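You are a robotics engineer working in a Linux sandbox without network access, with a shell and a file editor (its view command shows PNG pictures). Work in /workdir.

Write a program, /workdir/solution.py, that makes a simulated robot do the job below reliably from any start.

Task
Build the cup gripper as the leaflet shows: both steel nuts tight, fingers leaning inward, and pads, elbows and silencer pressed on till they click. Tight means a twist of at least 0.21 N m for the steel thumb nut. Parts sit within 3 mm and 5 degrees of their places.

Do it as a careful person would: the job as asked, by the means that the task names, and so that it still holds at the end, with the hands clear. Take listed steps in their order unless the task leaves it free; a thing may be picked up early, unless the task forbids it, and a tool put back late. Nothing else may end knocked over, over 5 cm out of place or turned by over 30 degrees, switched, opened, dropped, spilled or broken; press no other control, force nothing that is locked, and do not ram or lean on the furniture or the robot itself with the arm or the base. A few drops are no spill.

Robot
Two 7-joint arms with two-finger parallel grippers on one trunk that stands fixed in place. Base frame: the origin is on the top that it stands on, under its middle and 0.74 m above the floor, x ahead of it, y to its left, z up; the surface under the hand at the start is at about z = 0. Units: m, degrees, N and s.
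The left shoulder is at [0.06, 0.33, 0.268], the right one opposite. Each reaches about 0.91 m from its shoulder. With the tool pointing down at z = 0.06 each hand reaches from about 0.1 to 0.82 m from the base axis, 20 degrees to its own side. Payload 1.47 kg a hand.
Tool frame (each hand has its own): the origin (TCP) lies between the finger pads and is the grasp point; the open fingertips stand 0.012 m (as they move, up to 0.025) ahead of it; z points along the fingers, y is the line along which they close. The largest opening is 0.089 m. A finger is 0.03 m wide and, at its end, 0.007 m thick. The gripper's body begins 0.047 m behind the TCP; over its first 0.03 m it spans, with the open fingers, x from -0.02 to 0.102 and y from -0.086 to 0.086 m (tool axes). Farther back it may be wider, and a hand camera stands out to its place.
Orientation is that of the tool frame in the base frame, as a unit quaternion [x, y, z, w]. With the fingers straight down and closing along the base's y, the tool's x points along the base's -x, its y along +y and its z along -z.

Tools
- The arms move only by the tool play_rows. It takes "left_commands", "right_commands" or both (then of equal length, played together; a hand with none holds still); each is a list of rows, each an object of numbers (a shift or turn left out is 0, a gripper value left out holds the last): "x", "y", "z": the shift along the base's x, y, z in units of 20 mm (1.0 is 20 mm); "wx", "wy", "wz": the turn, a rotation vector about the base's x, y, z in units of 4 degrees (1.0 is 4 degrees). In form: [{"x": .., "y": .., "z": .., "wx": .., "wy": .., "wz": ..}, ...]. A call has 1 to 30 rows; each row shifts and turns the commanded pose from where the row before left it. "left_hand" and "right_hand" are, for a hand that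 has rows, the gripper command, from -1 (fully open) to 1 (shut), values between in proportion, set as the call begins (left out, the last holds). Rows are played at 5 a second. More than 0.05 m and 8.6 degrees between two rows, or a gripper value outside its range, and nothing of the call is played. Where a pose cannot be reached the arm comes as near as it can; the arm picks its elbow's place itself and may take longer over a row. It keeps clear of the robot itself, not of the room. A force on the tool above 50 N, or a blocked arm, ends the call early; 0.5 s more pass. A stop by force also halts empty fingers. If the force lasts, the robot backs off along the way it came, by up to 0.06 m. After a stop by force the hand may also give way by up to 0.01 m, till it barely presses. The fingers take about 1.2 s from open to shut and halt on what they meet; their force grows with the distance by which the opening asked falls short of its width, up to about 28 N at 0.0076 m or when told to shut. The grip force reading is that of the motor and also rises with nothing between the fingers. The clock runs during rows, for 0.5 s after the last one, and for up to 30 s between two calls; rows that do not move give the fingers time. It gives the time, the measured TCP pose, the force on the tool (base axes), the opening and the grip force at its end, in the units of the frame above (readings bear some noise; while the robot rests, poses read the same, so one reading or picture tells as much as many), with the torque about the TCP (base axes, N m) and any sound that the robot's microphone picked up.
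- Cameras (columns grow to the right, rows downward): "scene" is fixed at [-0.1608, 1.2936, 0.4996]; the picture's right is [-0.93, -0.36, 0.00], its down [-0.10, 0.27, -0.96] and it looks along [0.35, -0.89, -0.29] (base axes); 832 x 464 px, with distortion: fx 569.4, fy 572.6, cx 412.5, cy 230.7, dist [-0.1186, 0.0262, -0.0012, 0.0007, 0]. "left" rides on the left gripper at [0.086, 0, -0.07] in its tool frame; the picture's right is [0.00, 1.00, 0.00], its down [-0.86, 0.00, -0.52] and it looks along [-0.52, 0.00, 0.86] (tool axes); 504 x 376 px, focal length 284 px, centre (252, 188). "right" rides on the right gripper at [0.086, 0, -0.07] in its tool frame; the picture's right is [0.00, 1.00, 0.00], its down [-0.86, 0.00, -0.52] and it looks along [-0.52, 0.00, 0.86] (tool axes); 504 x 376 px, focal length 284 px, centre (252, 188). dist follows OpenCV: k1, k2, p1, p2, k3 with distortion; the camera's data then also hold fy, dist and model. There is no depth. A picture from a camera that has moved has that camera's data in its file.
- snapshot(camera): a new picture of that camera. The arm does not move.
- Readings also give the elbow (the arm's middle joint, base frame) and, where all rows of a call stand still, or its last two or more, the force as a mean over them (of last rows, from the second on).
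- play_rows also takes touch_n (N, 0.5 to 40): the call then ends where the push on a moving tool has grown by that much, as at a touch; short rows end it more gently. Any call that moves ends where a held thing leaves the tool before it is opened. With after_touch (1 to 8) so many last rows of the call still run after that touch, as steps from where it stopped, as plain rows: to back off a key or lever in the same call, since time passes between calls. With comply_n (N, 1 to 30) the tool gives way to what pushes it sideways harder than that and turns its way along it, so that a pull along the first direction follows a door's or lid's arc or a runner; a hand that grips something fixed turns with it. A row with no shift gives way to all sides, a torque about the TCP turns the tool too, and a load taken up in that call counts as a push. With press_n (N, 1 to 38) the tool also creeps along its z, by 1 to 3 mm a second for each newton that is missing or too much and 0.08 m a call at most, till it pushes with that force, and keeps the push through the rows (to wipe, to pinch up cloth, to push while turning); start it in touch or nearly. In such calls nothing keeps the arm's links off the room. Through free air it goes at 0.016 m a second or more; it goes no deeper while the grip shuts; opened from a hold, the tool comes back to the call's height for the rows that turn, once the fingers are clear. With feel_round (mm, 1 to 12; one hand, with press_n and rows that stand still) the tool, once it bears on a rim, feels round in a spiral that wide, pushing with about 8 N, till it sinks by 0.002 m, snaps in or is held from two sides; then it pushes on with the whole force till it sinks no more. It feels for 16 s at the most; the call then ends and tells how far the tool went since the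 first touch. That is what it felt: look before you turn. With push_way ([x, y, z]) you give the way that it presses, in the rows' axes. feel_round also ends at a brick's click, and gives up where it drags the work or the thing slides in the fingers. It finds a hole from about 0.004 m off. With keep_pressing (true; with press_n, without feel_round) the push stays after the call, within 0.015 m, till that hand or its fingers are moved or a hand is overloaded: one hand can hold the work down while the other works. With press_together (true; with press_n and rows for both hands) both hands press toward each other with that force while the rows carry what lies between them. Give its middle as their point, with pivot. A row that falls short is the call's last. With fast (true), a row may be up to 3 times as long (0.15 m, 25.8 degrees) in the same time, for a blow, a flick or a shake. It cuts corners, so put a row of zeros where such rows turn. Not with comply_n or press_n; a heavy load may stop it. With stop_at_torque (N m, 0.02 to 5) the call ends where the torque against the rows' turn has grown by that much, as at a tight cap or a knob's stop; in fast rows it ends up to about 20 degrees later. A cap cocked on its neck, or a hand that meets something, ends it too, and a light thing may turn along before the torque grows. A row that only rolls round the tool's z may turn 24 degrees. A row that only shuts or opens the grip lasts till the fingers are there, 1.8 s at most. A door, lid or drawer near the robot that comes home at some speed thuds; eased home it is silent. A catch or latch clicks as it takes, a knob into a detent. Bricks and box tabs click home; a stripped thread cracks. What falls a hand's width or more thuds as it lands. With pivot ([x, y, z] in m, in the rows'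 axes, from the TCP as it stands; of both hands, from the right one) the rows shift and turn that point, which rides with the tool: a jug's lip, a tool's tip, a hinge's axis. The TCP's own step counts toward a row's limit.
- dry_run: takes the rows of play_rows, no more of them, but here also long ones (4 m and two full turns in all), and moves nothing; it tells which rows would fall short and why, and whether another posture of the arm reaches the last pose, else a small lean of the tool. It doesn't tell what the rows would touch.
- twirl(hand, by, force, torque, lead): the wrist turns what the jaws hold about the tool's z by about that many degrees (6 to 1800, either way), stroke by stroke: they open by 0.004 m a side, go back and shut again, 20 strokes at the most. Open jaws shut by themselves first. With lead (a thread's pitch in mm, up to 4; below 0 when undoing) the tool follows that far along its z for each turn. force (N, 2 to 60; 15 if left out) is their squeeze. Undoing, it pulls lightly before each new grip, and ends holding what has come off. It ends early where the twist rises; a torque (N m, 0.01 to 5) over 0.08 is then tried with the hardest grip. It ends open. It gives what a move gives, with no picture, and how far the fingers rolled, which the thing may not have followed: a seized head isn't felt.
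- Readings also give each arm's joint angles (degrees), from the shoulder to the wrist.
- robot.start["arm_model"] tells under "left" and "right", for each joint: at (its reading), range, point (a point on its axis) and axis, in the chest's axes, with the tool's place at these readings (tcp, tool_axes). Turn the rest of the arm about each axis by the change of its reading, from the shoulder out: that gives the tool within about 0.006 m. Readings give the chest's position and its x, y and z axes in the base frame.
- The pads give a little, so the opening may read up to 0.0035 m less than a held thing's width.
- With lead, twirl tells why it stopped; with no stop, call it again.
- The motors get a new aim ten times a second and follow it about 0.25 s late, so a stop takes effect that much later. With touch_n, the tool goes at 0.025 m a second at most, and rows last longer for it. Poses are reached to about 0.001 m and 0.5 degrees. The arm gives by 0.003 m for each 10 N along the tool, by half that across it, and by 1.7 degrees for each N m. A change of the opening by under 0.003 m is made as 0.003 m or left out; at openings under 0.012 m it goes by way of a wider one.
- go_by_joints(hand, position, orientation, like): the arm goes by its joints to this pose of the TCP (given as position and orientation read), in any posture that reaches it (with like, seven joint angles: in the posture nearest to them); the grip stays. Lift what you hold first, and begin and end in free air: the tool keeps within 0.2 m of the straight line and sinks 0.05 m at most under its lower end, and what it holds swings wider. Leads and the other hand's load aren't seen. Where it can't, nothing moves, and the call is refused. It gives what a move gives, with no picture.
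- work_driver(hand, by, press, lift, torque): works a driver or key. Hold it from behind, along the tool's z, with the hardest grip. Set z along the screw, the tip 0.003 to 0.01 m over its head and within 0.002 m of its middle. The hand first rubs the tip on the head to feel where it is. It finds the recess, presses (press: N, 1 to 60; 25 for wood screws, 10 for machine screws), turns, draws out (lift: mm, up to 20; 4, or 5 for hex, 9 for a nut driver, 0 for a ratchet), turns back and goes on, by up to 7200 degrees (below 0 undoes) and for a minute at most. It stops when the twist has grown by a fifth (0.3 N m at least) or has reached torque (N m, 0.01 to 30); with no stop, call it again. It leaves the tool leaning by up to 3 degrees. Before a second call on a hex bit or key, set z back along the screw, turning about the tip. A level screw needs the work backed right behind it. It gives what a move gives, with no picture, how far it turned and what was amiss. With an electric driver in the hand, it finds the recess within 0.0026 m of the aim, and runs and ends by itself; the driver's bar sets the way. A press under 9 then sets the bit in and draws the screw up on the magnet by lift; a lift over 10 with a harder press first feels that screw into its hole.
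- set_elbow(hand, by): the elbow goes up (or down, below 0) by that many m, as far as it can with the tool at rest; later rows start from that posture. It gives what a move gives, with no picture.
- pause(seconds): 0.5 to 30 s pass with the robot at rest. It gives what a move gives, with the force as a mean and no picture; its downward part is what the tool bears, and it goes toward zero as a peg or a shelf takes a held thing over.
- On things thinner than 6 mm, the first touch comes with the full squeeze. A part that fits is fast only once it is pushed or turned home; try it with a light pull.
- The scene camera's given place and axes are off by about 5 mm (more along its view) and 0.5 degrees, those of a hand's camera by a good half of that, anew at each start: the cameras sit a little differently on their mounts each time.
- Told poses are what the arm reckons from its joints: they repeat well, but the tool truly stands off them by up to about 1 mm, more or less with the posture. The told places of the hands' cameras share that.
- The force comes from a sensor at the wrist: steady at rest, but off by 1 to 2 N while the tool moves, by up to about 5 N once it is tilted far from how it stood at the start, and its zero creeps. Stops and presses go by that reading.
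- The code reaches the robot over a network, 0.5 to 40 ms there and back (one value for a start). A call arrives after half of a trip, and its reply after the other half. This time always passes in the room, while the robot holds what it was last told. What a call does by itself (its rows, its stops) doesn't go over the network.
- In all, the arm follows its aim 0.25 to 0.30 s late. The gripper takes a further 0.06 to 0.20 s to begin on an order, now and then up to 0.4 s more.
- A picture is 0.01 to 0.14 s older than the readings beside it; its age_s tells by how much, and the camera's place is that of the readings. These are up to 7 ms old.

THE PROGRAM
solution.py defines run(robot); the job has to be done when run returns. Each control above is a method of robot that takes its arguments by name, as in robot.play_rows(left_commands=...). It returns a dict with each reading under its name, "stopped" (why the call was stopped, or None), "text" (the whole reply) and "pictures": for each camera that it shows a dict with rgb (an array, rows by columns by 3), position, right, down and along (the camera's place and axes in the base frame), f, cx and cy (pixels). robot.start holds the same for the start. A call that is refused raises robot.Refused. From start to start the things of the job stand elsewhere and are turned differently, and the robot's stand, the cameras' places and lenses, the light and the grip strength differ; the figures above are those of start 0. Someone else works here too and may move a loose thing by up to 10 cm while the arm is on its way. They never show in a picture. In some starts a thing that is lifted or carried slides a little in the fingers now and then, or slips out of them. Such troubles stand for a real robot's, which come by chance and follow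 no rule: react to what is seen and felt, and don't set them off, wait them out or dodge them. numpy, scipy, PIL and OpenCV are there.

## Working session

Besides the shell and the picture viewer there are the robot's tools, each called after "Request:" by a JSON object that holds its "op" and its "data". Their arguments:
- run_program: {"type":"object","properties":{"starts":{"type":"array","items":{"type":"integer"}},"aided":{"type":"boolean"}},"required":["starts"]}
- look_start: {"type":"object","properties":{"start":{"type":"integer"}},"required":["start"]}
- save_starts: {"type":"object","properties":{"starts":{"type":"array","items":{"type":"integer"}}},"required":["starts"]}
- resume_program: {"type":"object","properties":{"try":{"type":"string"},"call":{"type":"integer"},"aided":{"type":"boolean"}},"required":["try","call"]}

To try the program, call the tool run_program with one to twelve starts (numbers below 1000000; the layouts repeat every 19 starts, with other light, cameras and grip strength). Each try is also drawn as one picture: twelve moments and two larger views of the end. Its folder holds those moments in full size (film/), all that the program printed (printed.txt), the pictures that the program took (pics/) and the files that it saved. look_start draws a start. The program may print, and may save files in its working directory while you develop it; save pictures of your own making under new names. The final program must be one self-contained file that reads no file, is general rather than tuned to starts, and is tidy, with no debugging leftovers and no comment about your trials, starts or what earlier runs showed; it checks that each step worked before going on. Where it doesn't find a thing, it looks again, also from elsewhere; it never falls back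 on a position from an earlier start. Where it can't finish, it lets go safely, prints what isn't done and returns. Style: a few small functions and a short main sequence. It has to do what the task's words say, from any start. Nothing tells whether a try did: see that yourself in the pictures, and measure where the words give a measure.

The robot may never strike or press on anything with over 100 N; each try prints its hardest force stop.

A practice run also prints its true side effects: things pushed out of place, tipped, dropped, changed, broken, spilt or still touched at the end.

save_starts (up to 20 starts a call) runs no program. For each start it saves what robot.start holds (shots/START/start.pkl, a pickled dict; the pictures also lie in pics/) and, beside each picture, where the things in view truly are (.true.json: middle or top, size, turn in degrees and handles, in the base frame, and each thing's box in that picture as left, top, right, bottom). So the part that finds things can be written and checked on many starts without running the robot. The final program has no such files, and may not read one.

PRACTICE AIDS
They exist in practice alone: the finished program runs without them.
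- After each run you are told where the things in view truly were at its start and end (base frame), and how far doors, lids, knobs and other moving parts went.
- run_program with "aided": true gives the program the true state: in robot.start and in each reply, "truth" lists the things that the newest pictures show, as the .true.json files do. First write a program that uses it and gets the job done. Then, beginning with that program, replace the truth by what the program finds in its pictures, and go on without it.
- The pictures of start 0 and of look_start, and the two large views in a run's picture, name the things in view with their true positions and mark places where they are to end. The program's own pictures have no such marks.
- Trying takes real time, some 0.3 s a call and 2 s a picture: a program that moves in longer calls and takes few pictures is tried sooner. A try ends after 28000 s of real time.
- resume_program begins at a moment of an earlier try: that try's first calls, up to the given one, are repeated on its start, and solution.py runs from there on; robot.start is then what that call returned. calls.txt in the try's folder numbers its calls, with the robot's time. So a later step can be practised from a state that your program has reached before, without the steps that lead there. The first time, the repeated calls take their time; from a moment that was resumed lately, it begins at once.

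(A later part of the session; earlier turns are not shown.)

```bash
cd /workdir; cat src/g_job.py
```

```text
# ---------------------------------------------------------------- handling

def pick_up(bench, part, move):
    """Takes the part after a close look; False if it does not lie as the move was planned for."""
    arm, hold, planned = move.arm, move.hold, part.pose
    arm.set_gap(hold.gap)
    bench.travel(arm, above(part.pose @ hold.tool))
    if not bench.confirm(part, [arm.look()]):
        bench.things.remove(part)
        raise Trouble(f'the {part.kind.name} is not where it was')
    part.pose = min(part.kind.alike(part.pose), key=lambda twin: np.linalg.norm(turn_between(planned, twin)))
    if np.linalg.norm(part.pose[:3, 3] - planned[:3, 3]) > 0.005 or np.linalg.norm(turn_between(planned, part.pose)) > 9:
        return False
    tool = part.pose @ hold.tool
    arm.go(above(tool, 0.035))
    if arm.sink(np.zeros(3), tool[:3, 3], (0.02, 0.008, 0), touch=5) and arm.pose[2, 3] > tool[2, 3] + 0.002:
        raise Trouble(f'the fingers met something on the way down to the {part.kind.name}')
    arm.set_gap(0)
    if not -5 < arm.opening / MM - hold.width < 3 + abs(hold.skew) / 2:
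        raise Trouble(f'the fingers missed the {part.kind.name}')
    arm.load, arm.held, arm.origin = part, hold.held, tool @ hold.held
    if not hold.skew:
        arm.held = shifted(hold.held, (inv(arm.pose) @ tool)[:3, 3] * (1, 0, 1))
    arm.go(above(arm.pose))
    return True


def let_go(arm):
    """Opens the fingers a little, and lifts them off the part."""
    arm.set_gap(min(arm.opening / MM + 12, FULL_GAP))
    arm.load = None
    arm.go(above(arm.pose))


def set_down(bench, arm, target):
    part = arm.load
    bench.travel(arm, above(target @ inv(arm.held)))
    for heights, touch in ((0.02, 0.008), 4), (np.arange(0.006, -0.005, -0.002), 2):
        if arm.sink(arm.held[:3, 3], target[:3, 3], heights, touch):
            break
    part.pose, part.stops = levelled(target) if target[2, 2] > 0.6 else target, (*part.stops, target)
    part.stray = False
    let_go(arm)


# ---------------------------------------------------------------- the job

@dataclass
class Step:
    name: str
    kind: Kind
    place: tuple           # in mm, in the housing's frame
    yaw: float = 0
    parent: int = 0        # what it sits on: 0 is the housing, 1 the part of the first step, and so on

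    def ideal(self, bench):
        return bench.built[0].pose @ frame(np.array(self.place) * MM, self.yaw * Z)

    def slot(self, bench):
        """Where the part goes on; its parent may stand a little off its own place."""
        if not self.parent:
            return self.ideal(bench)
        return bench.built[self.parent].pose @ inv(STEPS[self.parent - 1].ideal(bench)) @ self.ideal(bench)


STEPS = [
    Step('piston', PISTON, (0, 0, 6)),
    Step('right jaw', JAW, (0, -44, 24), 90),
    Step('left jaw', JAW, (0, 44, 24), -90),
    Step('cover', COVER, (0, 0, 36)),
    Step('right nut', NUT, (0, -100, 48)),
    Step('left nut', NUT, (0, 100, 48)),
    Step('silencer', SILENCER, (-50.3, 0, 16)),
    Step('right elbow', ELBOW, (-50.3, -48.2, 16), 180),
    Step('left elbow', ELBOW, (-50.3, 48.2, 16), 180),
    Step('right finger', FINGER, (0, -44, 54), 90, parent=2),
    Step('left finger', FINGER, (0, 44, 54), -90, parent=3),
    Step('right pad', PAD, (0, -33.8, 112), parent=10),
    Step('left pad', PAD, (0, 33.8, 112), parent=11),
]
PUSH_FITS = SILENCER, ELBOW, PAD
THREAD_PITCH = 1.25        # mm
NUT_TORQUE = 0.28          # N m; 0.21 counts as tight


def standoff(bench, arm, step):
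    """How far the part in the fingers is above its seat."""
    return (arm.pose @ arm.held)[2, 3] - step.slot(bench)[2, 3]


def aim(bench, arm, step):
    """The step's slot, from a look at it and at the part in the fingers."""
    view = arm.look()
    bench.track_load(arm, view)
    bench.track_housing([view])
    if step.parent:
        refine({bench.built[step.parent]: IN_SEAT}, [view], others=bench.things)
    return step.slot(bench)


def is_on(bench, arm, step):
    """Whether the part in the fingers has gone into its slot; it may have slid, so the picture has the last word."""
    allowed = 0.011 if step.kind is NUT else 0.0035
    if standoff(bench, arm, step) > allowed:
        bench.track_load(arm, arm.look())
    return standoff(bench, arm, step) < allowed


def coax(bench, arm, step):
    """Pushes gently while the part makes headway, and feels round once it bears on a rim; True if it went on."""
    stalls = 0
    while not is_on(bench, arm, step):
        if stalls == 2:
            return False
        height = arm.pose[2, 3]
        arm.play([], still=5, press_n=9, **(dict(feel_round=3) if stalls else {}))
        stalls = stalls + 1 if height - arm.pose[2, 3] < 0.0015 else 0
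    return True


def engage(bench, arm, step, target):
    """Brings the part in the fingers down into its slot."""
    turn, arm.clicked = inv(step.slot(bench)) @ target, False
    rim = bench.ground(arm.load).dip(target, arm.load.kind.shape.cloud, 2)
    for _ in range(3):
        bench.travel(arm, above(target @ inv(arm.held), rim + 0.025))
        target = aim(bench, arm, step) @ turn
        arm.go(above(target @ inv(arm.held), rim + 0.02))
        arm.sink(arm.held[:3, 3], target[:3, 3], (rim + 0.012, rim + 0.006, rim + 0.002, -0.003))
        if coax(bench, arm, step):
            arm.load.pose = step.ideal(bench) @ turn
            return
        arm.go(above(arm.pose, rim + 0.02))
    raise Trouble(f'the {step.name} does not go on')


def screw_tight(bench, arm, step):
    """Turns the nut down till the twist rises at its seat; one that binds sooner is backed off and run on again."""
    for _ in range(8):
        arm.reply = arm.robot.twirl(hand=arm.side, by=900, force=15, torque=NUT_TORQUE, lead=THREAD_PITCH)
        if 'torque asked' in str(arm.reply['stopped']):
            if standoff(bench, arm, step) < 0.004:
                return True
            arm.reply = arm.robot.twirl(hand=arm.side, by=-360, force=25, lead=-THREAD_PITCH)
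    return False


def press(arm, forces):
    """Pushes down harder and harder till a click is heard, and gives way to what pushes the hand sideways."""
    for force in forces:
        if not arm.clicked:
            arm.play([shifted(arm.pose, arm.force * (1, 1, 0) * 0.15 * MM)], still=3, press_n=force)
    return arm.clicked


def click_home(arm):
    """Presses the part home; as it slides in the fingers under a hard push, the last of it is done from above."""
    if not press(arm, (9, 12, 15, 17, 19)):
        top = apply(arm.pose @ arm.held, arm.load.kind.shape.corners[:, 2].max() * Z)
        let_go(arm)
        arm.set_gap(0)
        arm.sink(fingertip(0) * Z, top, (0.012, 0.005, -0.005))
        press(arm, (12, 17, 22, 27, 33))
        arm.go(above(arm.pose, 0.03))
        arm.set_gap(35)
    return arm.clicked


def fasten(bench, arm, step):
    """Makes the engaged part fast; False if it did not tighten or click."""
    if step.kind is NUT:
        return screw_tight(bench, arm, step)
    return step.kind not in PUSH_FITS or click_home(arm)


def release(bench, arm, step):
    """Lets go of a part that is on; the jaws tend to creep inward, so they are drawn back first."""
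    if arm.load and (step.kind is JAW or step.parent):
        point, aside = arm.held[:3, 3], bench.built[0].pose[:3, 1] * np.sign(step.place[1]) * 0.2 * MM
        arm.sink(point, np.r_[step.ideal(bench)[:2, 3], apply(arm.pose, point)[2]] + aside, (0.0003, 0.0003))
    if arm.load:
        let_go(arm)


def sits_well(bench, arm, step):
    """Looks, if need be from two places, whether the part last put on is in its slot."""
    part = bench.built[-1]
    seat = inv(step.ideal(bench)) @ part.pose
    for retreat in (0, 0.04):
        lookout = above(step.ideal(bench) @ seat @ inv(arm.held) @ frame(-retreat * X), 0.045 + retreat)
        if not close(arm.pose, lookout) or retreat:
            bench.travel(arm, lookout)
        view = arm.look()
        bench.track_housing([view])
        part.pose = ideal = step.ideal(bench) @ seat
        refine({part: NEAR_SEAT}, [view], others=bench.things)
        if part.score > 0.15 and np.linalg.norm((part.pose - ideal)[:3, 3]) < 0.004:
            return True
    return False


def clear_hands(bench):
    """Empties the hands and parks them; a loose part still held goes back to where it lay."""
    for arm in bench.arms:
        arm.play([], still=5)
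        if arm.load and arm.load not in bench.built:
            if arm.opening > 0.005:
                set_down(bench, arm, arm.origin)
            else:
                bench.things.remove(arm.load)
                arm.load = None
        if arm.load or arm.reply[arm.side + '_grip_force'] > 5:
            let_go(arm)
        bench.park(arm)


def fetch(bench, step):
    """Gets a part for the step into a hand that can put it on; returns that move."""
    for _ in range(14):
        if not bench.built or len(of_kind(bench.things, step.kind)) < step.kind.count:
            bench.survey(step)
            continue
        part, move = choose_move(bench, bench.loose(step.kind), step.slot(bench))
        if pick_up(bench, part, move):
            if apart(move.target, step.slot(bench)) < MM:
                return move
            set_down(bench, move.arm, move.target)
            if move.hold.rough:
                bench.things.remove(part)
    return None


def install(bench, step):
    """Does one step, and takes it up again after a trouble; False if it cannot be done."""
    placed = fast = False
    for attempt in range(10):
        try:
            if attempt:
                clear_hands(bench)
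                bench.survey(step)
            if not placed:
                move = fetch(bench, step)
                if not move:
                    return False
                engage(bench, move.arm, step, move.target)
                bench.built.append(move.arm.load)
                placed = True
                fast = fasten(bench, move.arm, step)
                release(bench, move.arm, step)
            return fast and sits_well(bench, move.arm, step)
        except (Trouble, bench.robot.Refused) as trouble:
            print(f'{step.name}: {trouble}')
            for arm in bench.arms:
                arm.shunned.append(arm.goal)
    return False


def run(robot):
    bench, todo = Bench(robot), list(STEPS)
    while todo and install(bench, todo[0]):
        todo.pop(0)
    with suppress(Trouble, robot.Refused):
        clear_hands(bench)
    print('Not done: ' + ', '.join(step.name for step in todo) if todo else 'The gripper is built.')
```

```bash
cd /workdir; cat src/a_geometry.py src/b_parts.py
```

```text
"""Builds the cup gripper with two arms, guided by the hand cameras and the wrist force."""
import itertools
import re
from contextlib import suppress
from copy import copy
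from dataclasses import dataclass
from functools import cache, cached_property

import cv2
import numpy as np
from scipy.ndimage import maximum_filter1d
from scipy.spatial import ConvexHull
from scipy.spatial.transform import Rotation

MM = 0.001
X, Y, Z = np.eye(3)


class Trouble(Exception):
    """A step did not work out."""


# ---------------------------------------------------------------- geometry

def unit(v):
    return v / (np.linalg.norm(v, axis=-1, keepdims=True) + 1e-12)


def frame(position=(0, 0, 0), turn=(0, 0, 0)):
    """A 4x4 pose from a position and a rotation vector in degrees."""
    pose = np.eye(4)
    pose[:3, :3] = cv2.Rodrigues(np.radians(np.array(turn, float)))[0]
    pose[:3, 3] = position
    return pose


def spin(degrees, axis=Z):
    return frame(turn=degrees * np.asarray(axis))


def shifted(pose, shift):
    return frame(shift) @ pose


def apply(pose, points):
    return np.asarray(points) @ pose[:3, :3].T + pose[:3, 3]


def turn_between(a, b):
    """The rotation vector (degrees, base axes) that takes pose a to pose b."""
    return Rotation.from_matrix(b[:3, :3] @ a[:3, :3].T).as_rotvec(degrees=True)


def apart(a, b):
    """The level distance between two poses."""
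    return np.linalg.norm((a - b)[:2, 3])


def close(a, b):
    """Whether two poses stand over the same spot, turned much alike."""
    return np.linalg.norm(a - b) < 0.4 and apart(a, b) < 0.03


def heading(v):
    return np.degrees(np.arctan2(v[1], v[0]))


def wrap(degrees):
    return (degrees + 180) % 360 - 180


inv = np.linalg.inv
DOWN = spin(180, Y)


def spokes_round(axis, count):
    angle = 2 * np.pi * np.arange(count)[:, None] / count
    first = unit(np.cross(Y, axis))
    return np.cos(angle) * first + np.sin(angle) * np.cross(axis, first)


class Shape:
    """A union of convex solids with the edges that show in pictures; drawn in mm, kept in m."""

    def __init__(self, step=2.0):
        self.step = step
        self.hulls = []
        self.solids = []                  # half spaces, one array per solid
        self.edges = np.zeros((0, 6))     # point, tangent
        self.rings = np.zeros((0, 8))     # centre, axis, radius, slope of round faces

    def solid(self, points):
        self.hulls.append(ConvexHull(np.asarray(points, float) * MM))
        self.solids.append(np.unique(self.hulls[-1].equations.round(7), axis=0))
        return self

    def shares(self, length):
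        count = max(1, round(length / self.step))
        return (np.arange(count)[:, None] + 0.5) / count

    def line(self, *points):
        for a, b in itertools.pairwise(np.array(points, float)):
            along = a + self.shares(np.linalg.norm(b - a)) * (b - a)
            self.edges = np.r_[self.edges, np.c_[along * MM, np.tile(unit(b - a), (len(along), 1))]]
        return self

    def rectangle(self, xs, ys, z):
        return self.line(*[(xs[i], ys[j], z) for i, j in ((0, 0), (1, 0), (1, 1), (0, 1), (0, 0))])

    def prism(self, outline, ys):
        """An outline in x and z, drawn out along y."""
        near, far = ([(x, y, z) for x, z in outline] for y in ys)
        for a, b in zip(near, far):
            self.line(a, b)
        return self.line(*near, near[0]).line(*far, far[0]).solid(near + far)

    def box(self, xs, ys, zs):
        return self.prism([(xs[0], zs[0]), (xs[1], zs[0]), (xs[1], zs[1]), (xs[0], zs[1])], ys)

    def circle(self, centre, radius, axis=Z):
        spokes = spokes_round(axis, max(8, round(2 * np.pi * radius / self.step)))
        self.edges = np.r_[self.edges, np.c_[(centre + radius * spokes) * MM, np.cross(axis, spokes)]]
        return self

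    def turned(self, profile, rims=(), foot=(0, 0, 0), axis=Z):
        """A round body from (radius, height) pairs; rims lists those that are sharp edges."""
        for (r0, h0), (r1, h1) in itertools.pairwise(profile):
            if h1 > h0:
                self.solid(np.concatenate([foot + h * axis + r * spokes_round(axis, 16)
                                           for r, h in ((r0, h0), (r1, h1))]))
                for t in self.shares(np.hypot(r1 - r0, h1 - h0))[:, 0]:
                    centre, radius = foot + (h0 + t * (h1 - h0)) * axis, r0 + t * (r1 - r0)
                    self.rings = np.r_[self.rings, [[*centre * MM, *axis, radius * MM, (r1 - r0) / (h1 - h0)]]]
        for radius, height in (profile[i] for i in rims):
            self.circle(foot + height * axis, radius, axis)
        return self

    @cached_property
    def corners(self):
        return np.concatenate([hull.points for hull in self.hulls])

    @cached_property
    def middle(self):
        return (self.corners.min(0) + self.corners.max(0)) / 2

    @cached_property
    def radius(self):
        return np.linalg.norm(self.corners - self.middle, axis=1).max()

    @cached_property
    def cloud(self):
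        """Points all over the surface, about 6 mm apart."""
        found = []
        for a, b, c in np.concatenate([hull.points[hull.simplices] for hull in self.hulls]):
            count = int(np.linalg.norm([a - b, b - c, c - a], axis=1).max() / (6 * MM)) + 1
            i, j = np.array(np.tril_indices(count + 1))[..., None] / count
            found.append(a + i * (b - a) + j * (c - b))
        found = np.concatenate([self.corners, *found])
        return found[np.unique((found / (5 * MM)).round(), axis=0, return_index=True)[1]]

    def contour(self, eye):
        """Points and tangents of the edges and outlines that can be seen from eye."""
        centre, axis, radius, slope = np.split(self.rings, [3, 6, 7], axis=1)
        height = ((eye - centre) * axis).sum(1, keepdims=True)
        side = eye - centre - height * axis
        cos = (radius + slope * height) / (np.linalg.norm(side, axis=1, keepdims=True) + 1e-9)
        found = [self.edges]
        for sin in np.sqrt(np.maximum(1 - cos ** 2, 0)) * np.array([1, -1])[:, None, None]:
            spoke = cos * unit(side) + sin * np.cross(axis, unit(side))
            found.append(np.c_[centre + radius * spoke, unit(axis + slope * spoke)][abs(cos[:, 0]) < 0.97])
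        found = np.concatenate(found)
        found = found[self.entry(eye, found[:, :3], -0.25 * MM) == 1]
        return found[:, :3], found[:, 3:]

    def entry(self, starts, ends, grow=0.0):
        """The share of each line from start to end that lies before the shape; 1 where it is not met."""
        first = np.ones(len(ends))
        for planes in self.solids:
            rate = (ends - starts) @ planes[:, :3].T + 1e-12
            cut = (grow - starts @ planes[:, :3].T - planes[:, 3]) / rate
            enter, leave = np.where(rate < 0, cut, 0).max(1), np.where(rate > 0, cut, 1).min(1)
            first = np.where(enter < np.minimum(leave, first), enter, first)
        return first


# ---------------------------------------------------------------- the parts and the robot's hand

def both(half):
    return -half, half


def housing_shape():
    shape = Shape(4).box(both(28), both(113), (0, 35)).box((-66, -28), both(68), (0, 15))
    shape.rectangle(both(15.1), both(73.4), 35)
    for y in (-100, 100):
        shape.turned([(4.2, 46), (4.2, 62), (3.2, 63)], [2], (0, y, 0))
    for y, radius in ((-48, 2.8), (0, 4.2), (48, 2.8)):
        shape.turned([(radius, 15), (radius, 25), (radius - 1, 26.5)], [0, 2], (-50, y, 0))
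    return shape


def cover_shape():
    shape = Shape(4).circle((0, 0, 11), 6).circle((0, 0, 0.9), 6)
    for z in 0.9, 11:
        shape.rectangle(both(28), both(113), z)
    for side in -1, 1:
        for z in 0.9, 11:
            shape.rectangle(both(11.4), (side * 25.2, side * 62.9), z).circle((0, side * 100, z), 4)
        for x in both(28):
            shape.line((x, side * 113, 0.9), (x, side * 113, 11))
        for xs, ys in ((11.4, 28), both(113)), (both(28), (62.9, 113)), (both(28), (-1, 25.2)):
            shape.solid([(side * x, side * y, z) for x in xs for y in ys for z in (0.9, 11)])
    return shape


def jaw_shape():
    shape = Shape().prism([(-27.5, 0), (25.8, 0), (35.5, 11), (-27.5, 11)], both(15))
    shape.box(both(14.7), both(10.6), (11, 29))
    for x in (-9, 9):
        shape.turned([(2.8, 29), (2.8, 39.5), (1.8, 40.5)], [0, 2], (x, 0, 0))
    return shape


def finger_shape():
    outline = [(-15, 0), (15, 0), (15, 12), (18.1, 50), (18.1, 57.5), (2.3, 57.5), (2.3, 50), (-15, 12)]
    shape = Shape()
    for y in both(10.9):
        shape.line(*[(x, y, z) for x, z in outline + outline[:1]])
    for x, z in (outline[i] for i in (0, 1, 4, 5, 7)):
        shape.line((x, -10.9, z), (x, 10.9, z))
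    for slab in ((0, 1, 2, 7), (2, 3, 6, 7), (3, 4, 5, 6)):
        shape.solid([(outline[i][0], y, outline[i][1]) for i in slab for y in both(10.9)])
    return shape.turned([(3.8, 57.5), (3.8, 74.7), (2.8, 75.7)], [0, 2], (10.2, 0, 0))


def piston_shape():
    return Shape().turned([(14.5, 0), (14.5, 13), (12, 13), (5.5, 27), (5.5, 46), (4.5, 47)], [0, 1, 5])


def nut_shape():
    shape = Shape().turned([(10, 0), (10, 8), (14.7, 8), (14.7, 20.5)], [0, 2, 3])
    return shape.circle((0, 0, 20.5), 4.2).circle((0, 0, 0), 4.2)


def silencer_shape():
    return Shape().turned([(10, 0), (10, 29.5), (7, 36)], [0, 2]).circle((0, 0, 0), 4.8)


def pad_shape():
    return Shape().turned([(10.2, 0), (10.2, 24)], [0, 1]).circle((0, 0, 0), 4.8).circle((0, 0, 0), 3.7)


def elbow_shape():
    shape = Shape(1.5).turned([(7.7, 0), (7.7, 23.5), (6.6, 26.5), (4, 28.3)], [0, 2]).circle((0, 0, 0), 3.1)
    seam = [(np.sqrt(7.7 ** 2 - y ** 2), y, 19.9 + z) for _, y, z in 5 * spokes_round(X, 20)]
    return shape.line(*seam, seam[0]).turned([(5, 6), (5, 15.7)], [1], (0, 0, 19.9), X)


def leaflet_shape():
    face = [(-96.3, -210, 4.7), (52.3, -210, 262), (52.3, 210, 262), (-96.3, 210, 4.7)]
    side = [(-96.3, 0), (-96.3, 4.7), (52.3, 262), (97, 0)]
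    return Shape(12).line(*face, face[0]).solid([(x, y, z) for x, z in side for y in both(210)])


def stand_shape():
    """The robot's own feet: the camera mast on its bracket, and the two arms up to their shoulders."""
    shape = Shape(50).turned([(48, 0), (48, 90)]).box((-110, 73), both(29), (85, 110)).box((-150, 18), both(18), (110, 700))
    for y in both(330):
        shape.turned([(64, 0), (64, 12), (50, 12), (50, 170), (65, 180), (65, 330)], foot=(60, y, 0))
        shape.box((-60, 60), (y - 25, y + 25), (0, 70))
    return shape


@dataclass
class Grip:
    across: np.ndarray     # the line along which the fingers close
    point: tuple           # where they meet, in mm
    depth: float           # how far the fingertips reach past that point, in mm
    width: float           # in mm


@dataclass(eq=False)
class Kind:
    name: str
    shape: Shape
    count: int
    colour: tuple          # brightness, redness and greenness beside the bench's
    sweep: int             # the range of turns about its z that has to be searched; 0 if it is round
    downs: tuple = (-Z,)   # its directions that point down as it is laid out
    tumbles: tuple = ()    # those that may point down after a fall
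    grips: tuple = ()      # the best first
    pinches: tuple = ()    # where else it can be held, the best first: lines of closing, point and width in mm

    def likeness(self, colours):
        """From 0 to 1, how well the colours agree with its own."""
        tolerance = np.array([0.6, 0.15 + 0.3 * abs(self.colour[1]), 0.15])
        return np.exp(-(((colours - np.array(self.colour)) / tolerance) ** 2).sum(-1))

    def rest(self, down):
        """The pose at rest on the bench, with its middle over the origin."""
        turn = Rotation.align_vectors([-Z], [unit(np.array(down, float))])[0]
        pose = frame(turn=turn.as_rotvec(degrees=True))
        x, y, _ = apply(pose, self.shape.middle)
        return shifted(pose, (-x, -y, -apply(pose, self.shape.corners)[:, 2].min()))

    def alike(self, pose):
        """The poses that cannot be told from this one, turned about the vertical."""
        return [pose @ spin(yaw) for yaw in range(0, 360, self.sweep or 15)] if abs(pose[2, 2]) > 0.95 else [pose]


ROUND = spokes_round(Z, 24)[:12]
STEEL = (-0.1, -0.08, -0.02)
STAND = Kind('stand', stand_shape(), 1, STEEL, 360)
HOUSING = Kind('housing', housing_shape(), 1, (-1.05, -0.18, -0.05), 360)
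BENCH_EDGE = Kind('edge', Shape(20).line((0, -900, 0), (0, 900, 0)).solid(np.r_[np.eye(3), -np.eye(3)]), 1, STEEL, 0)
LEAFLET = Kind('leaflet', leaflet_shape(), 2, (0.2, -0.09, -0.03), 30)
COVER = Kind('cover', cover_shape(), 1, (-0.55, -0.36, 0.36), 180, grips=[Grip(X, (0, 0, 6), 3.5, 56)],
             pinches=[([X], (0, y, 6), 56) for y in (0, -45, 45)] + [([X], (x, y, 6), 17) for x in both(19.7) for y in both(44)]
             + [([Z], (x, y, 6), 12) for y in (0, -78, 78) for x in both(19)])
PISTON = Kind('piston', piston_shape(), 1, (-0.8, 1.35, 0.41), 0, tumbles=((1, 0, 0.27),),
              grips=[Grip(Y, (0, 0, 41), 8, 12)],
              pinches=[(ROUND, (0, 0, 40), 12), (ROUND, (0, 0, 6), 30), ([Z], (0, 0, 24), 48)])
JAW = Kind('jaw', jaw_shape(), 2, STEEL, 360, tumbles=((0, 1, 0.24), (0, -1, 0.24), (-1, 0, 0.54), (1, 0, 0.83)),
           grips=[Grip(Y, (0, 0, 22), 7, 22), Grip(X, (0, 0, 35), 20, 30), Grip(Y, (0, 0, 16), 12, 30)],
           pinches=[([Y], (0, 0, 22), 22), ([X], (0, 0, 22), 30), ([Y], (-15, 0, 6), 30), ([Y], (15, 0, 6), 30),
                    ([Z], (0, 0, 20), 41), ([Z], (-22, 0, 6), 11), ([Z], (21, 0, 6), 11), ([X], (4, 0, 9), 63)])
NUT = Kind('nut', nut_shape(), 2, STEEL, 0, tumbles=(Z, X, (1, 0, -0.59)),
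           grips=[Grip(Y, (0, 0, 23), 13, 30), Grip(Y, (2, 0, 13), 6, 30)],
           pinches=[(ROUND, (0, 0, 14), 30), ([Z], (0, 0, 10), 21)])
SILENCER = Kind('silencer', silencer_shape(), 1, (0.25, -0.06, -0.01), 0, downs=(X,), tumbles=(-Z, Z),
                grips=[Grip(Y, (0, 0, 22), 8, 20), Grip(Y, (8, 0, 14), 10, 20)],
                pinches=[(ROUND, (0, 0, 23), 20), (ROUND, (0, 0, 8), 20), ([Z], (0, 0, 18), 36)])
ELBOW = Kind('elbow', elbow_shape(), 2, (-0.33, -1.1, -0.03), 360, downs=((0.19, 1, 0), (0.19, -1, 0)),
             tumbles=(-Z, Z, -X), grips=[Grip(Y, (0, 0, 22), 14, 16), Grip(X, (4, 0, 19.5), 11.5, 25),
                                         Grip(Z, (0, 0, 14), 8, 28), Grip(Y, (10, 0, 17), 9, 16)],
             pinches=[(ROUND, (0, 0, 8), 16), ([Y], (0, 0, 19), 16), ([X], (4, 0, 20), 25), ([Z], (0, 0, 14), 28)])
FINGER = Kind('finger', finger_shape(), 2, STEEL, 360, tumbles=(Y, -Y, (1, 0, -0.06), (-1, 0, 0.34)),
              grips=[Grip(Y, (6, 0, 46), 8, 22), Grip(X, (9.7, 0, 54), 4, 17), Grip(X, (0, 0, 4), 8, 30)],
              pinches=[([Y], (9, 0, 48), 22), ([Y], (4, 0, 26), 22), ([Y], (0, 0, 5), 22), ([X], (10, 0, 54), 17),
                       ([X], (0, 0, 6), 30)])
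PAD = Kind('pad', pad_shape(), 2, (-0.5, 1.42, 0.1), 0, tumbles=(X, Z),
           grips=[Grip(Y, (0, 0, 24), 16, 22), Grip(Y, (7, 0, 12), 10, 22)],
           pinches=[(ROUND, (0, 0, 17), 22), (ROUND, (0, 0, 8), 22), ([Z], (0, 0, 12), 25)])


def fingertip(opening):
    """How far the fingertips stand ahead of the TCP; the fingers swing on links."""
    return np.sqrt(0.055 ** 2 - (opening / 2 - 0.009) ** 2) - 0.030


def finger_outline(gap):
    """The lines where the open fingers stand out against the bench, in the tool frame."""
    tip, shape = fingertip(gap * MM) / MM, Shape(0.7)
    for side in (-1, 1):
        for line in (((15, 7.7, -13), (15, 7.7, -2.5)), ((15, 2.7, -1.4), (15, 6.8, -1.4)), ((9, 13.1, -12), (9, 13.1, -30)),
                     ((-12, 0, -1.8), (12, 0, -1.8)), ((-14, 0, -4), (-14, 0, -30))):
            shape.line(*[(x, side * (gap / 2 + y), tip + z) for x, y, z in line])
    return shape.solid(np.r_[np.eye(3), -np.eye(3)])


@cache
def hand_shape(gap):
    """The hand with its fingers gap mm apart, its camera and the wrist, in the tool frame."""
    tip, shape = fingertip(gap * MM) / MM, Shape(50)
    for side in (-1, 1):
        for half, outline in ((15, [(0, 0), (7.5, 0), (7.5, -38), (0, -38)]),
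                              (9, [(2, -9), (13, -9), (13, -40), (2, -40)]),
                              (13, [(3, -38), (15, -38), (46, -62 - gap / 6), (40 - gap / 2, -110), (8 - gap / 2, -80)])):
            shape.solid([(x, side * (gap / 2 + y), tip + z) for x in both(half) for y, z in outline])
    shape.prism([(-20, -44), (33, -44), (38, -90), (38, -150), (-38, -150), (-38, -90)], both(52))
    shape.box((-57, -30), both(18), (-115, -80))
    shape.prism([(70, -80), (102, -60), (114, -80), (82, -102)], both(24))
    shape.prism([(30, -150), (30, -125), (82, -85), (95, -95)], both(15))
    return shape.turned([(42, -200), (42, -150)])


WRIST = Shape().turned([(35, -305), (62, -275), (62, -220), (35, -190)]).cloud[::5]
```

```bash
cd /workdir; cat src/c_vision.py
```

```text
# ---------------------------------------------------------------- seeing

BENCH_POINTS = np.mgrid[0:0.5:0.008, -0.9:0.9:0.008, :1].reshape(3, -1).T
BENCH_COLOUR = -0.6, 0.2, 0.02
BINS = 8                   # directions of edges
FINE = 16384               # slopes are kept as whole numbers of 1 / FINE, and ridges as hundredths, to save memory


@dataclass(eq=False)
class Thing:
    kind: Kind
    pose: np.ndarray
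    score: float = 0.0
    stray: bool = False    # whether it lies on or against something after a fall
    stops: tuple = ()      # where it has been set down on its way
    drawn: tuple = None    # its heights over the bench, kept while it stays

    @property
    def middle(self):
        return apply(self.pose, self.kind.shape.middle)


def of_kind(things, kind):
    return [thing for thing in things if thing.kind is kind]


def blur(image, sigma):
    return cv2.GaussianBlur(image.astype('float32'), (0, 0), sigma)


def disc(radius):
    return cv2.getStructuringElement(cv2.MORPH_ELLIPSE, (2 * radius + 1,) * 2)


class View:
    """A picture of a hand camera, prepared for matching outlines."""

    def __init__(self, arm, picture):
        self.arm, self.tool, self.gap = arm, arm.pose, round(arm.opening / MM)
        self.focal, self.centre = picture['f'], np.array([picture['cx'], picture['cy']]) - 0.5
        self.picture, self.size, self.spreads = picture, np.array(picture['rgb'].shape[1::-1]), {}

    @property
    def rgb(self):
        return blur(self.picture['rgb'], 0.7) / 255

    @property
    def camera(self):
        return self.tool @ self.arm.mount

    def pixels(self, local):
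        return local[..., :2] / np.maximum(local[..., 2:], 0.01) * self.focal + self.centre

    def project(self, points):
        return self.pixels(apply(inv(self.camera), points))

    def scale(self, point):
        return self.focal / max(np.linalg.norm(point - self.camera[:3, 3]), 0.05)

    def at(self, image, points):
        """The image's values where the points show; at its border for points beyond."""
        u, v = np.moveaxis(np.clip(self.project(points) + 0.5, 0, self.size - 1).astype(int), -1, 0)
        return image[v, u]

    def shows(self, points):
        return self.at(self.free, points) > 0

    @cached_property
    def free(self):
        """1 where the picture is neither covered by the hand nor near its border."""
        free = np.zeros(self.size[::-1], 'uint8')
        free[3:-3, 3:-3] = 1
        for hull in hand_shape(self.gap).hulls[:7]:
            self.fill(free, apply(self.tool, hull.points), 0)
        return cv2.erode(free, disc(3))

    def fill(self, mask, corners, value):
        if (apply(inv(self.camera), corners)[:, 2] > 0).any():
            cv2.fillConvexPoly(mask, cv2.convexHull(self.project(corners).round().astype('int32')), value)

    def covered(self, things):
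        """Which pixels show one of the things, or lie close beside one."""
        mask = np.zeros_like(self.free)
        for thing in things:
            for hull in thing.kind.shape.hulls:
                self.fill(mask, apply(thing.pose, hull.points), 1)
        return cv2.dilate(mask, disc(9)) > 0

    @cached_property
    def colour(self):
        """Log brightness, redness and greenness of each pixel beside those of the bench."""
        colour = np.log(self.rgb + 0.02) @ np.array([[1 / 3, 1 / 3, 1 / 3], [1, 0, -1], [-0.5, 1, -0.5]]).T
        samples = np.r_[self.at(colour, BENCH_POINTS)[self.shows(BENCH_POINTS)], [BENCH_COLOUR]]
        bench = np.median(samples, axis=0)
        for scale in (2, 1, 1):
            weight = np.exp(-(((samples - bench) / (0.3, 0.05, 0.03) / scale) ** 2).sum(1)) + 1e-12
            bench = weight @ samples / weight.sum()
        return (colour - bench).astype('float16')

    @cached_property
    def slopes(self):
        mix = np.array([[1, 1, 1], [4.5, 0, -4.5], [-2.25, 4.5, -2.25]], 'float32') / 3
        rgb = self.rgb
        channels = np.sqrt(rgb * 0.65 / np.quantile(rgb[::4, ::4], 0.8).item()) @ mix.T
        return [cv2.Sobel(channels, cv2.CV_32F, *order, scale=FINE / 8).round().astype('int16') for order in ((1, 0), (0, 1))]

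    def outline(self, thing, others=()):
        """The thing's contour where the others do not hide it: points, their pixels and normals there."""
        points, tangents = thing.kind.shape.contour(apply(inv(thing.pose), self.camera[:3, 3]))
        seen = ~hidden(self.camera[:3, 3], apply(thing.pose, points), set(others) - {thing})
        points, tangents = points[seen], tangents[seen]
        points, ahead = apply(thing.pose, points), apply(thing.pose, points + 0.1 * MM * tangents)
        pixels = self.project(points)
        along = (self.project(ahead) - pixels) / (0.1 * MM) * thing.kind.shape.step * MM
        return points, pixels, along[:, ::-1] * (-1, 1)

    def without(self, things):
        """The same view, blind to the edges that the things account for."""
        view = copy(self)
        view.free, view.spreads = self.free.copy(), {}
        for thing in things:
            _, pixels, normals = self.outline(thing, things)
            along = normals[:, ::-1] * (0.5, -0.5)
            cv2.polylines(view.free, np.int32(np.stack([pixels - along, pixels + along], 1) + 0.5), False, 0, 3)
        view.ridges = [ridge * view.free for ridge in self.ridges]
        return view

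    def edge_offsets(self, pixels, normals, reach):
        """How far along each normal the picture has an edge, and how far to trust it."""
        steps = np.arange(-reach - 1, reach + 1.1, 0.5)
        probes = np.float32(pixels[:, None] + steps[:, None] * normals[:, None])
        gx, gy = (cv2.remap(slope, probes, None, cv2.INTER_CUBIC) / FINE for slope in self.slopes)
        nx, ny = normals.T[..., None, None]
        across, along = np.linalg.norm(gx * nx + gy * ny, axis=2), np.linalg.norm(gx * ny - gy * nx, axis=2)
        before, here, after = across[:, :-2], across[:, 1:-1], across[:, 2:]
        peak = (here > before) & (here >= after) & (here > 1.5 * along[:, 1:-1])
        best = np.arange(len(pixels)), (peak * here ** 0.3 * np.exp(-(steps[1:-1] / reach) ** 2)).argmax(1)
        before, here, after, peak = before[best], here[best], after[best], peak[best]
        offset = peak * (steps[1:-1][best[1]] + (before - after) / (4 * (before - 2 * here + after) - 1e-9))
        return offset, peak * here ** 2 / (here ** 2 + 0.007 ** 2) / (1 + (2 * offset / reach) ** 2) ** 2

    def match(self, thing, shifts, step, others=()):
        """The length of the thing's outline that the picture bears out, for each of its shifts."""
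        points, _, normals = self.outline(thing, others)
        local = apply(inv(self.camera), points)
        scale = self.scale(thing.middle)
        pixels = self.pixels((local[:, None] + shifts @ self.camera[:3, :3]).astype('float32'))
        u, v = (np.clip(pixels[..., i] + 0.5, 0, self.size[i] - 1).astype('int32') for i in (0, 1))
        bins = (np.arctan2(normals[:, 1], normals[:, 0]) / np.pi * BINS).round().astype('int32') % BINS
        found = self.evidence(int(np.clip(0.5 * step * scale, 1, 8)))[bins[:, None], v, u]
        return np.linalg.norm(normals, axis=1) / (100 * scale) @ found

    @cached_property
    def ridges(self):
        """For each direction, how clearly an edge runs through each pixel, from 0 to 100."""
        gx, gy = np.float32(self.slopes) / FINE
        cos, sin = (gx * gx - gy * gy).sum(2), (2 * gx * gy).sum(2)
        strength = np.hypot(cos, sin) ** 0.5
        strength = np.maximum(strength - blur(strength, 2), 0) ** 2
        clear, angle = strength / (strength + 0.005 ** 2) * self.free, np.arctan2(sin, cos) / 2
        return [np.uint8(100 * clear * np.cos(angle - k * np.pi / BINS) ** 16 + 0.5) for k in range(BINS)]

    def evidence(self, spread):
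        """The ridges, spread by some pixels, less what any outline would find nearby."""
        if spread not in self.spreads:
            wide = np.array([cv2.dilate(ridge, disc(spread)) for ridge in self.ridges])
            chance = np.uint8(cv2.blur(wide.mean(0), (41, 41)) + 15.5)
            self.spreads[spread] = np.int8(wide * self.free) - np.int8(chance * self.free)
        return self.spreads[spread]


def moved(pose, twist, pivot):
    """The pose after a small shift (mm) and turn (degrees) about the pivot, both in the base axes."""
    return frame(pivot + twist[:3] * MM, twist[3:]) @ shifted(pose, -pivot)


ON_BENCH = (10, 10, 0.7, 0.2, 0.2, 10)     # how far a pose may be off: mm along and degrees about x, y, z
ANYHOW = (5, 5, 5, 8, 8, 8)
NEAR_SEAT = (2, 2, 2, 0.3, 0.3, 5)
ARM_PLAY = (0.3, 0.3, 0.3, 0.05, 0.05, 0.05)


def refine(slack, views, reaches=(4, 3, 2, 2, 1.5), others=()):
    """Fits outlines to edges. slack maps each thing to move, and each arm whose camera mount is to be
    corrected, to how far it may be off. Each thing's score becomes the share of its outline found."""
    things = [key for key in slack if isinstance(key, Thing)]
    slack = {**slack, **{view: ARM_PLAY for view in views}}
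    slots = {key: np.arange(6 * i, 6 * i + 6) for i, key in enumerate(slack)}
    prior, total = np.concatenate(list(slack.values())) ** -2.0, np.zeros(6 * len(slack))
    told = [view.tool for view in views]
    for reach in reaches:
        matrix, vector = np.diag(prior), -prior * total
        for thing in things:
            found, seen = 0, 1e-9
            for view in views:
                points, pixels, normals = view.outline(thing, [*things, *others])
                keep = view.shows(points)
                if not keep.any():
                    continue
                points, length, normals = points[keep], np.linalg.norm(normals[keep], axis=1), unit(normals[keep])
                offset, trust = view.edge_offsets(pixels[keep], normals, reach)
                found, seen = found + length @ trust, seen + length.sum()
                pull = np.stack([((view.project(points + 0.01 * MM * axis) - pixels[keep]) * normals).sum(1) * 100
                                 for axis in (X, Y, Z)], axis=1)
                rate = lambda pivot: np.c_[pull, np.radians(np.cross((points - pivot) / MM, pull))]
                rates = {thing: rate(thing.middle), view: -rate(view.tool[:3, 3])}
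                if view.arm in slack:
                    rates[view.arm] = rates[view] @ np.kron(np.eye(2), view.tool[:3, :3])
                slot, rates = np.concatenate([slots[key] for key in rates]), np.hstack(list(rates.values()))
                weighted = rates.T * trust * np.minimum(length, 6) / (4 * reach)
                matrix[np.ix_(slot, slot)] += weighted @ rates
                vector[slot] += weighted @ offset
            thing.score = found / seen
        change = np.linalg.solve(matrix, vector)
        total += change
        for key, slot in slots.items():
            if isinstance(key, Thing):
                key.pose = moved(key.pose, change[slot], key.middle)
            elif isinstance(key, View):
                key.tool = moved(key.tool, change[slot], key.tool[:3, 3])
            else:
                key.mount = moved(key.mount, change[slot], np.zeros(3))
    for view, tool in zip(views, told):
        view.tool = tool


def hidden(eye, points, things):
    """Which points lie behind one of the things."""
    behind, rays = np.zeros(len(points), bool), unit(points - eye)
    for thing in things:
        if len(rays) and np.linalg.norm(np.cross(rays, thing.middle - eye), axis=1).min() < thing.kind.shape.radius:
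            back = inv(thing.pose)
            behind |= thing.kind.shape.entry(apply(back, eye), apply(back, points), -0.4 * MM) < 1
    return behind


def lattice(*spans, step):
    return np.stack(np.meshgrid(*(np.arange(-span, span + step / 2, step) for span in spans)), -1).reshape(-1, 3)


def aim_at_fingers(views):
    """Shifts the camera mount of the views' arm so that its own fingers show where they are."""
    view = View(views[0].arm, dict(views[0].picture, rgb=np.median([each.picture['rgb'] for each in views], axis=0)))
    view.free = np.ones_like(view.free)
    fingers = Thing(Kind('fingers', finger_outline(view.gap), 1, STEEL, 360), view.tool)
    shifts = lattice(0.01, 0.01, 0.01, step=MM)
    fingers.pose = shifted(fingers.pose, shifts[view.match(fingers, shifts, MM).argmax()])
    refine({fingers: (5, 5, 5, 0.01, 0.01, 0.01)}, [view])
    view.arm.mount = inv(fingers.pose) @ view.camera


def search(kind, downs, spot, span, views):
    """The best fit of a thing of that kind at rest on the bench within span of the spot."""
    step = np.clip(kind.shape.radius / 24, 2.5 * MM, 10 * MM)
    turn, shifts, tries = np.degrees(1.5 * step / kind.shape.radius), lattice(span, span, 0, step=step), []
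    for down in downs:
        sweep = kind.sweep or (360 if any(down[:2]) else 1)
        for yaw in np.arange(-sweep / 2, sweep / 2, turn):
            thing = Thing(kind, frame((*spot[:2], 0), yaw * Z) @ kind.rest(down))
            matches = sum(view.match(thing, shifts, step) for view in views)
            tries.append(Thing(kind, shifted(thing.pose, shifts[matches.argmax()]), matches.max()))
    finalists = []
    for thing in sorted(tries, key=lambda thing: -thing.score):
        if len(finalists) < 4 and all(np.linalg.norm(turn_between(thing.pose, other.pose)) > 2.5 * turn
                                      for other in finalists):
            finalists.append(thing)
    for thing in finalists:
        scale = max(view.scale(thing.middle) for view in views)
        refine({thing: ON_BENCH}, views, np.geomspace(max(1.5 * step * scale, 3), 1.5, 5))
    return max(finalists, key=lambda thing: support(thing, views))


def search_askew(kind, spot, views, others):
    """The best fit of a thing of that kind in any attitude near the spot, by ever finer trials round the best."""
    shape, chance = kind.shape, np.random.default_rng(0)
    turns = [spin(yaw) @ kind.rest(down) for down in kind.downs + kind.tumbles for yaw in range(0, 360, 15)]
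    turns += [frame(turn=turn) for turn in Rotation.random(400 if kind.sweep else 100, chance).as_rotvec(degrees=True)]
    tries = [Thing(kind, shifted(turn, spot - apply(turn, shape.middle)), stray=True) for turn in turns]
    for step, span, wobble, keep in (shape.radius / 8, 5, 10, 16), (shape.radius / 13, 2, 6, 10), (shape.radius / 20, 2, 4, 6):
        for thing in tries:
            shifts = lattice(span * step, span * step, min(span, 4) * step, step=step)
            shifts[:, 2] += max(0, -apply(thing.pose, shape.corners)[:, 2].min() - shifts[:, 2].min() - step / 2)
            matches = sum(view.match(thing, shifts, step, others) for view in views)
            thing.pose, thing.score = shifted(thing.pose, shifts[matches.argmax()]), matches.max()
        best = sorted(tries, key=lambda thing: -thing.score)[:keep]
        tries = best + [Thing(kind, moved(thing.pose, np.r_[0, 0, 0, turn], thing.middle), stray=True)
                        for thing in best for turn in chance.normal(0, wobble, (12, 3))]
    for thing in best:
        refine({thing: ANYHOW}, views, (3, 3, 2, 2, 1.5, 1.5), others)
    return max(best, key=lambda thing: support(thing, views, others))


def support(thing, views, others=()):
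    """The length of the thing's outline that the pictures bear out, less what chance would give."""
    return sum(view.match(thing, np.zeros((1, 3)), 0, others)[0] for view in views)


def credit(thing, views, shade=0):
    """How well the pictures bear the thing out in outline and colour: 0.25 or more where it is there."""
    shape = thing.kind.shape
    points = apply(thing.pose, 0.7 * shape.cloud + 0.3 * shape.middle)
    colours = np.concatenate([view.at(view.colour, points)[view.shows(points)] for view in views], dtype=float)
    if len(colours) < len(points) / 2:
        return 0
    colours[:, 0] = np.minimum(colours[:, 0] + shade, thing.kind.colour[0])     # glare may make it any brighter
    return thing.score * min(1, 2 * np.quantile(thing.kind.likeness(colours), 0.7))


def best_views(views, spot, count=5):
    """Those of the views that show the spot from nearest."""
    around = spot + lattice(0.02, 0.02, 0, step=0.02)
    showing = [view for view in views if view.shows(around).mean() > 0.6]
    return sorted(showing, key=lambda view: -view.scale(spot))[:count]


# ---------------------------------------------------------------- the bench from above

CELL = 2 * MM
CELLS = np.moveaxis(np.mgrid[-100:426, -500:500, :1], 0, -1)[:, :, 0] * CELL
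COARSE = CELLS[::2, ::2]


def cell_of(points):
    index = ((points[..., :2] - CELLS[0, 0, :2]) / CELL + 0.5).astype(int)
    return np.clip(index[..., 0], 0, CELLS.shape[0] - 1), np.clip(index[..., 1], 0, CELLS.shape[1] - 1)


def heights(things):
    """How high the things stand over each cell."""
    tops = np.zeros(CELLS.shape[:2], 'float32')
    for thing in things:
        if thing.drawn is None or not np.array_equal(thing.drawn[0], thing.pose):
            i, j = cell_of(apply(thing.pose, thing.kind.shape.corners))
            patch = np.s_[i.min():i.max() + 1, j.min():j.max() + 1]
            floor, back = CELLS[patch].reshape(-1, 3), inv(thing.pose)
            top = 1 - thing.kind.shape.entry(apply(back, floor + Z), apply(back, floor))
            thing.drawn = thing.pose, patch, top.reshape(tops[patch].shape)
        _, patch, top = thing.drawn
        tops[patch] = np.maximum(tops[patch], top)
    return tops


def agreed(views, images, points, share):
    """For each point, the value that this share of the pictures showing it stay under; 0 if under two do."""
    stack = np.float32([np.where(view.shows(points), view.at(image, points), np.inf) for view, image in zip(views, images)])
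    count = np.isfinite(stack).sum(0)
    rank = ((count - 0.5) * share).astype(int)
    return np.where(count >= 2, np.take_along_axis(np.sort(stack, axis=0), rank[None], 0)[0], 0)


def colours_at(views, points):
    return np.dstack([agreed(views, [view.colour[..., i] for view in views], points, 0.5) for i in range(3)])


def peaks(level, kind, known):
    """The coarse cells where a thing of that kind may be, the likeliest first; it lies not far from the housing."""
    for housing in of_kind(known, HOUSING):
        level = level * np.exp(-(np.linalg.norm(COARSE - housing.middle, axis=2) / 0.55) ** 4)
    tops = (level == cv2.dilate(level, disc(round(kind.shape.radius / (4 * CELL)) + 4))) & (level > 0.03)
    return tuple(np.argwhere(tops)[np.argsort(-level[tops])].T)


class Plan:
    """What a set of pictures shows on the bench: where it is not bare, and in which colours."""

    def __init__(self, views):
        self.views, self.edges = views, [np.float16(blur(np.max(view.ridges, 0), 4) / 100) for view in views]
        self.busy = np.minimum(agreed(views, self.edges, COARSE + 0.012 * Z, 0.3) / 0.1, 1) ** 2
        self.colour = colours_at(views, COARSE + 0.012 * Z)

    def unexplained(self, known, margin):
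        return self.busy * (cv2.dilate(heights(known), disc(round(margin / CELL)))[::2, ::2] == 0)

    def spots(self, kind, known):
        """Where a thing of that kind may stand free: in a patch of its size and colour."""
        alike, size = self.unexplained(known, 0.012) * kind.likeness(self.colour), kind.shape.radius / (2 * CELL)
        if kind.shape.radius > 0.1:
            level = blur(kind.likeness(self.colour) * cv2.dilate(self.unexplained(known, 0.012), disc(8)), size / 3)
        else:
            _, labels, stats, _ = cv2.connectedComponentsWithStats((alike > 0.15).astype('uint8'))
            area = cv2.dilate(np.where(labels, stats[labels, cv2.CC_STAT_AREA], 0).astype('float32'), disc(4))
            level = blur(alike, 3) / (1 + (area / (12 * size ** 2)) ** 2)
        return COARSE[peaks(level, kind, known)] + 0.012 * Z

    def stray_spots(self, kind, known, blind, fringe):
        """Where it may have fallen, also onto the known things: where the views that are blind to those show edges."""
        points = COARSE + (cv2.morphologyEx(heights(known), cv2.MORPH_OPEN, disc(4))[::2, ::2, None] + 0.012) * Z
        edges = [blur(np.max(view.ridges, 0), 4) / 100 / np.maximum(blur(view.free, 4), 0.3) for view in blind]
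        alike = np.minimum(agreed(self.views, edges, points, 0.3) / 0.15, 1) ** 2 * kind.likeness(colours_at(self.views, points))
        alike *= cv2.dilate(heights(of_kind(known, LEAFLET) + of_kind(known, STAND)), disc(8))[::2, ::2] == 0
        alike[fringe[::2, ::2] > 0] *= 0.3
        return points[peaks(blur(alike, kind.shape.radius / (5 * CELL)), kind, known)]

    def clutter(self, known):
        """How high the things stand that are not known."""
        edges = [np.where(view.covered(known), np.inf, image) for view, image in zip(self.views, self.edges)]
        alive = (self.unexplained(known, 0.02) > 0.5) & (agreed(self.views, edges, COARSE + 0.012 * Z, 0.3) > 0.07)
        alive = cv2.morphologyEx(alive.astype('uint8'), cv2.MORPH_OPEN, disc(2)) > 0
        tops = np.zeros(alive.shape, 'float32')
        for z in (0.03, 0.05, 0.075, 0.1, 0.13, 0.17, 0.28):
            tops[alive] = z
            near = cv2.dilate(alive.astype('uint8'), disc(1)) > 0
            alive[near] = agreed(self.views, edges, COARSE[near] + z * Z, 0.2) > 0.07
        tops = cv2.morphologyEx(tops, cv2.MORPH_CLOSE, disc(5))
        return np.kron(tops, np.ones((2, 2), 'float32'))


def discover(kinds, plan, known):
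    """Adds to the known things the missing ones of these kinds, which look much alike and stand as laid out."""
    for spot in plan.spots(kinds[0], known)[:2 * sum(kind.count for kind in kinds) + 3]:
        missing = [kind for kind in kinds if len(of_kind(known, kind)) < kind.count]
        views = best_views(plan.views, spot)
        if missing and len(views) > 1 and not cv2.dilate(heights(known), disc(4))[cell_of(spot)]:
            span = max(0.0225, 0.4 * kinds[0].shape.radius)
            best = max((search(kind, kind.downs, spot, span, views) for kind in missing), key=lambda fit: support(fit, views))
            if credit(best, views) > 0.28 and all(np.linalg.norm(best.middle - thing.middle) > 0.015 for thing in known):
                known.append(best)


def stray_fits(kind, plan, known, fringe, seats):
    """Fits of a part that has gone missing, with their views: in its seats, at rest on the bench, or lying anyhow."""
    blind = {view: view.without(known) for view in plan.views}
    for seat in seats:
        thing = Thing(kind, seat)
        if views := [blind[view] for view in best_views(plan.views, thing.middle, 6)]:
            refine({thing: NEAR_SEAT}, views, others=known)
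            yield thing, views
    for spot in plan.stray_spots(kind, known, blind.values(), fringe)[:4]:
        if len(views := [blind[view] for view in best_views(plan.views, spot, 6)]) > 2:
            yield search(kind, kind.downs + kind.tumbles, spot, max(0.03, 0.4 * kind.shape.radius), views), views
            yield search_askew(kind, spot, views, known), views


def recover(kind, plan, known, fringe, seats):
    """The best fit of a missing part, in a list that is empty if none is good; a clear one ends the search."""
    found, least = [], 6.5
    for fit, views in stray_fits(kind, plan, known, fringe, seats):
        trust, worth = credit(fit, views), support(fit, views, known) / kind.shape.radius / (1.15 if fit.stray else 1)
        if trust > 0.28 and worth > least:
            found, least = [fit], worth
            if trust > 0.42 and worth > 12:
                break
    return found


def discover_leaflets(views):
    """The leaflets that stand along the back of the bench, facing the robot."""
    fits, found = [], []
    for spot in np.array([0.6, 0, 0.1]) + np.outer((-0.45, 0, 0.45), Y):
        near = [view for view in views if view.scale(spot) > 450]
        fits += [search(LEAFLET, LEAFLET.downs, spot, 0.24, near)] if near else []
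    for fit in sorted(fits, key=lambda fit: -fit.score):
        if credit(fit, views) > 0.6 and all(np.linalg.norm(fit.middle - other.middle) > 0.35 for other in found):
            found.append(fit)
    return found


def discover_wall(views, things):
    """How far ahead the bench ends at the wall; where that does not show, how far the things on it reach."""
    known = max((apply(thing.pose, thing.kind.shape.corners)[:, 0].max() for thing in things))
    shifts = np.outer(np.arange(0, 0.4, 0.004), X)
    matches = sum(view.match(Thing(BENCH_EDGE, frame(known * X)), shifts, 0.004) for view in views)
    return known + shifts[matches.argmax(), 0] * (matches.max() > 0.15)
```

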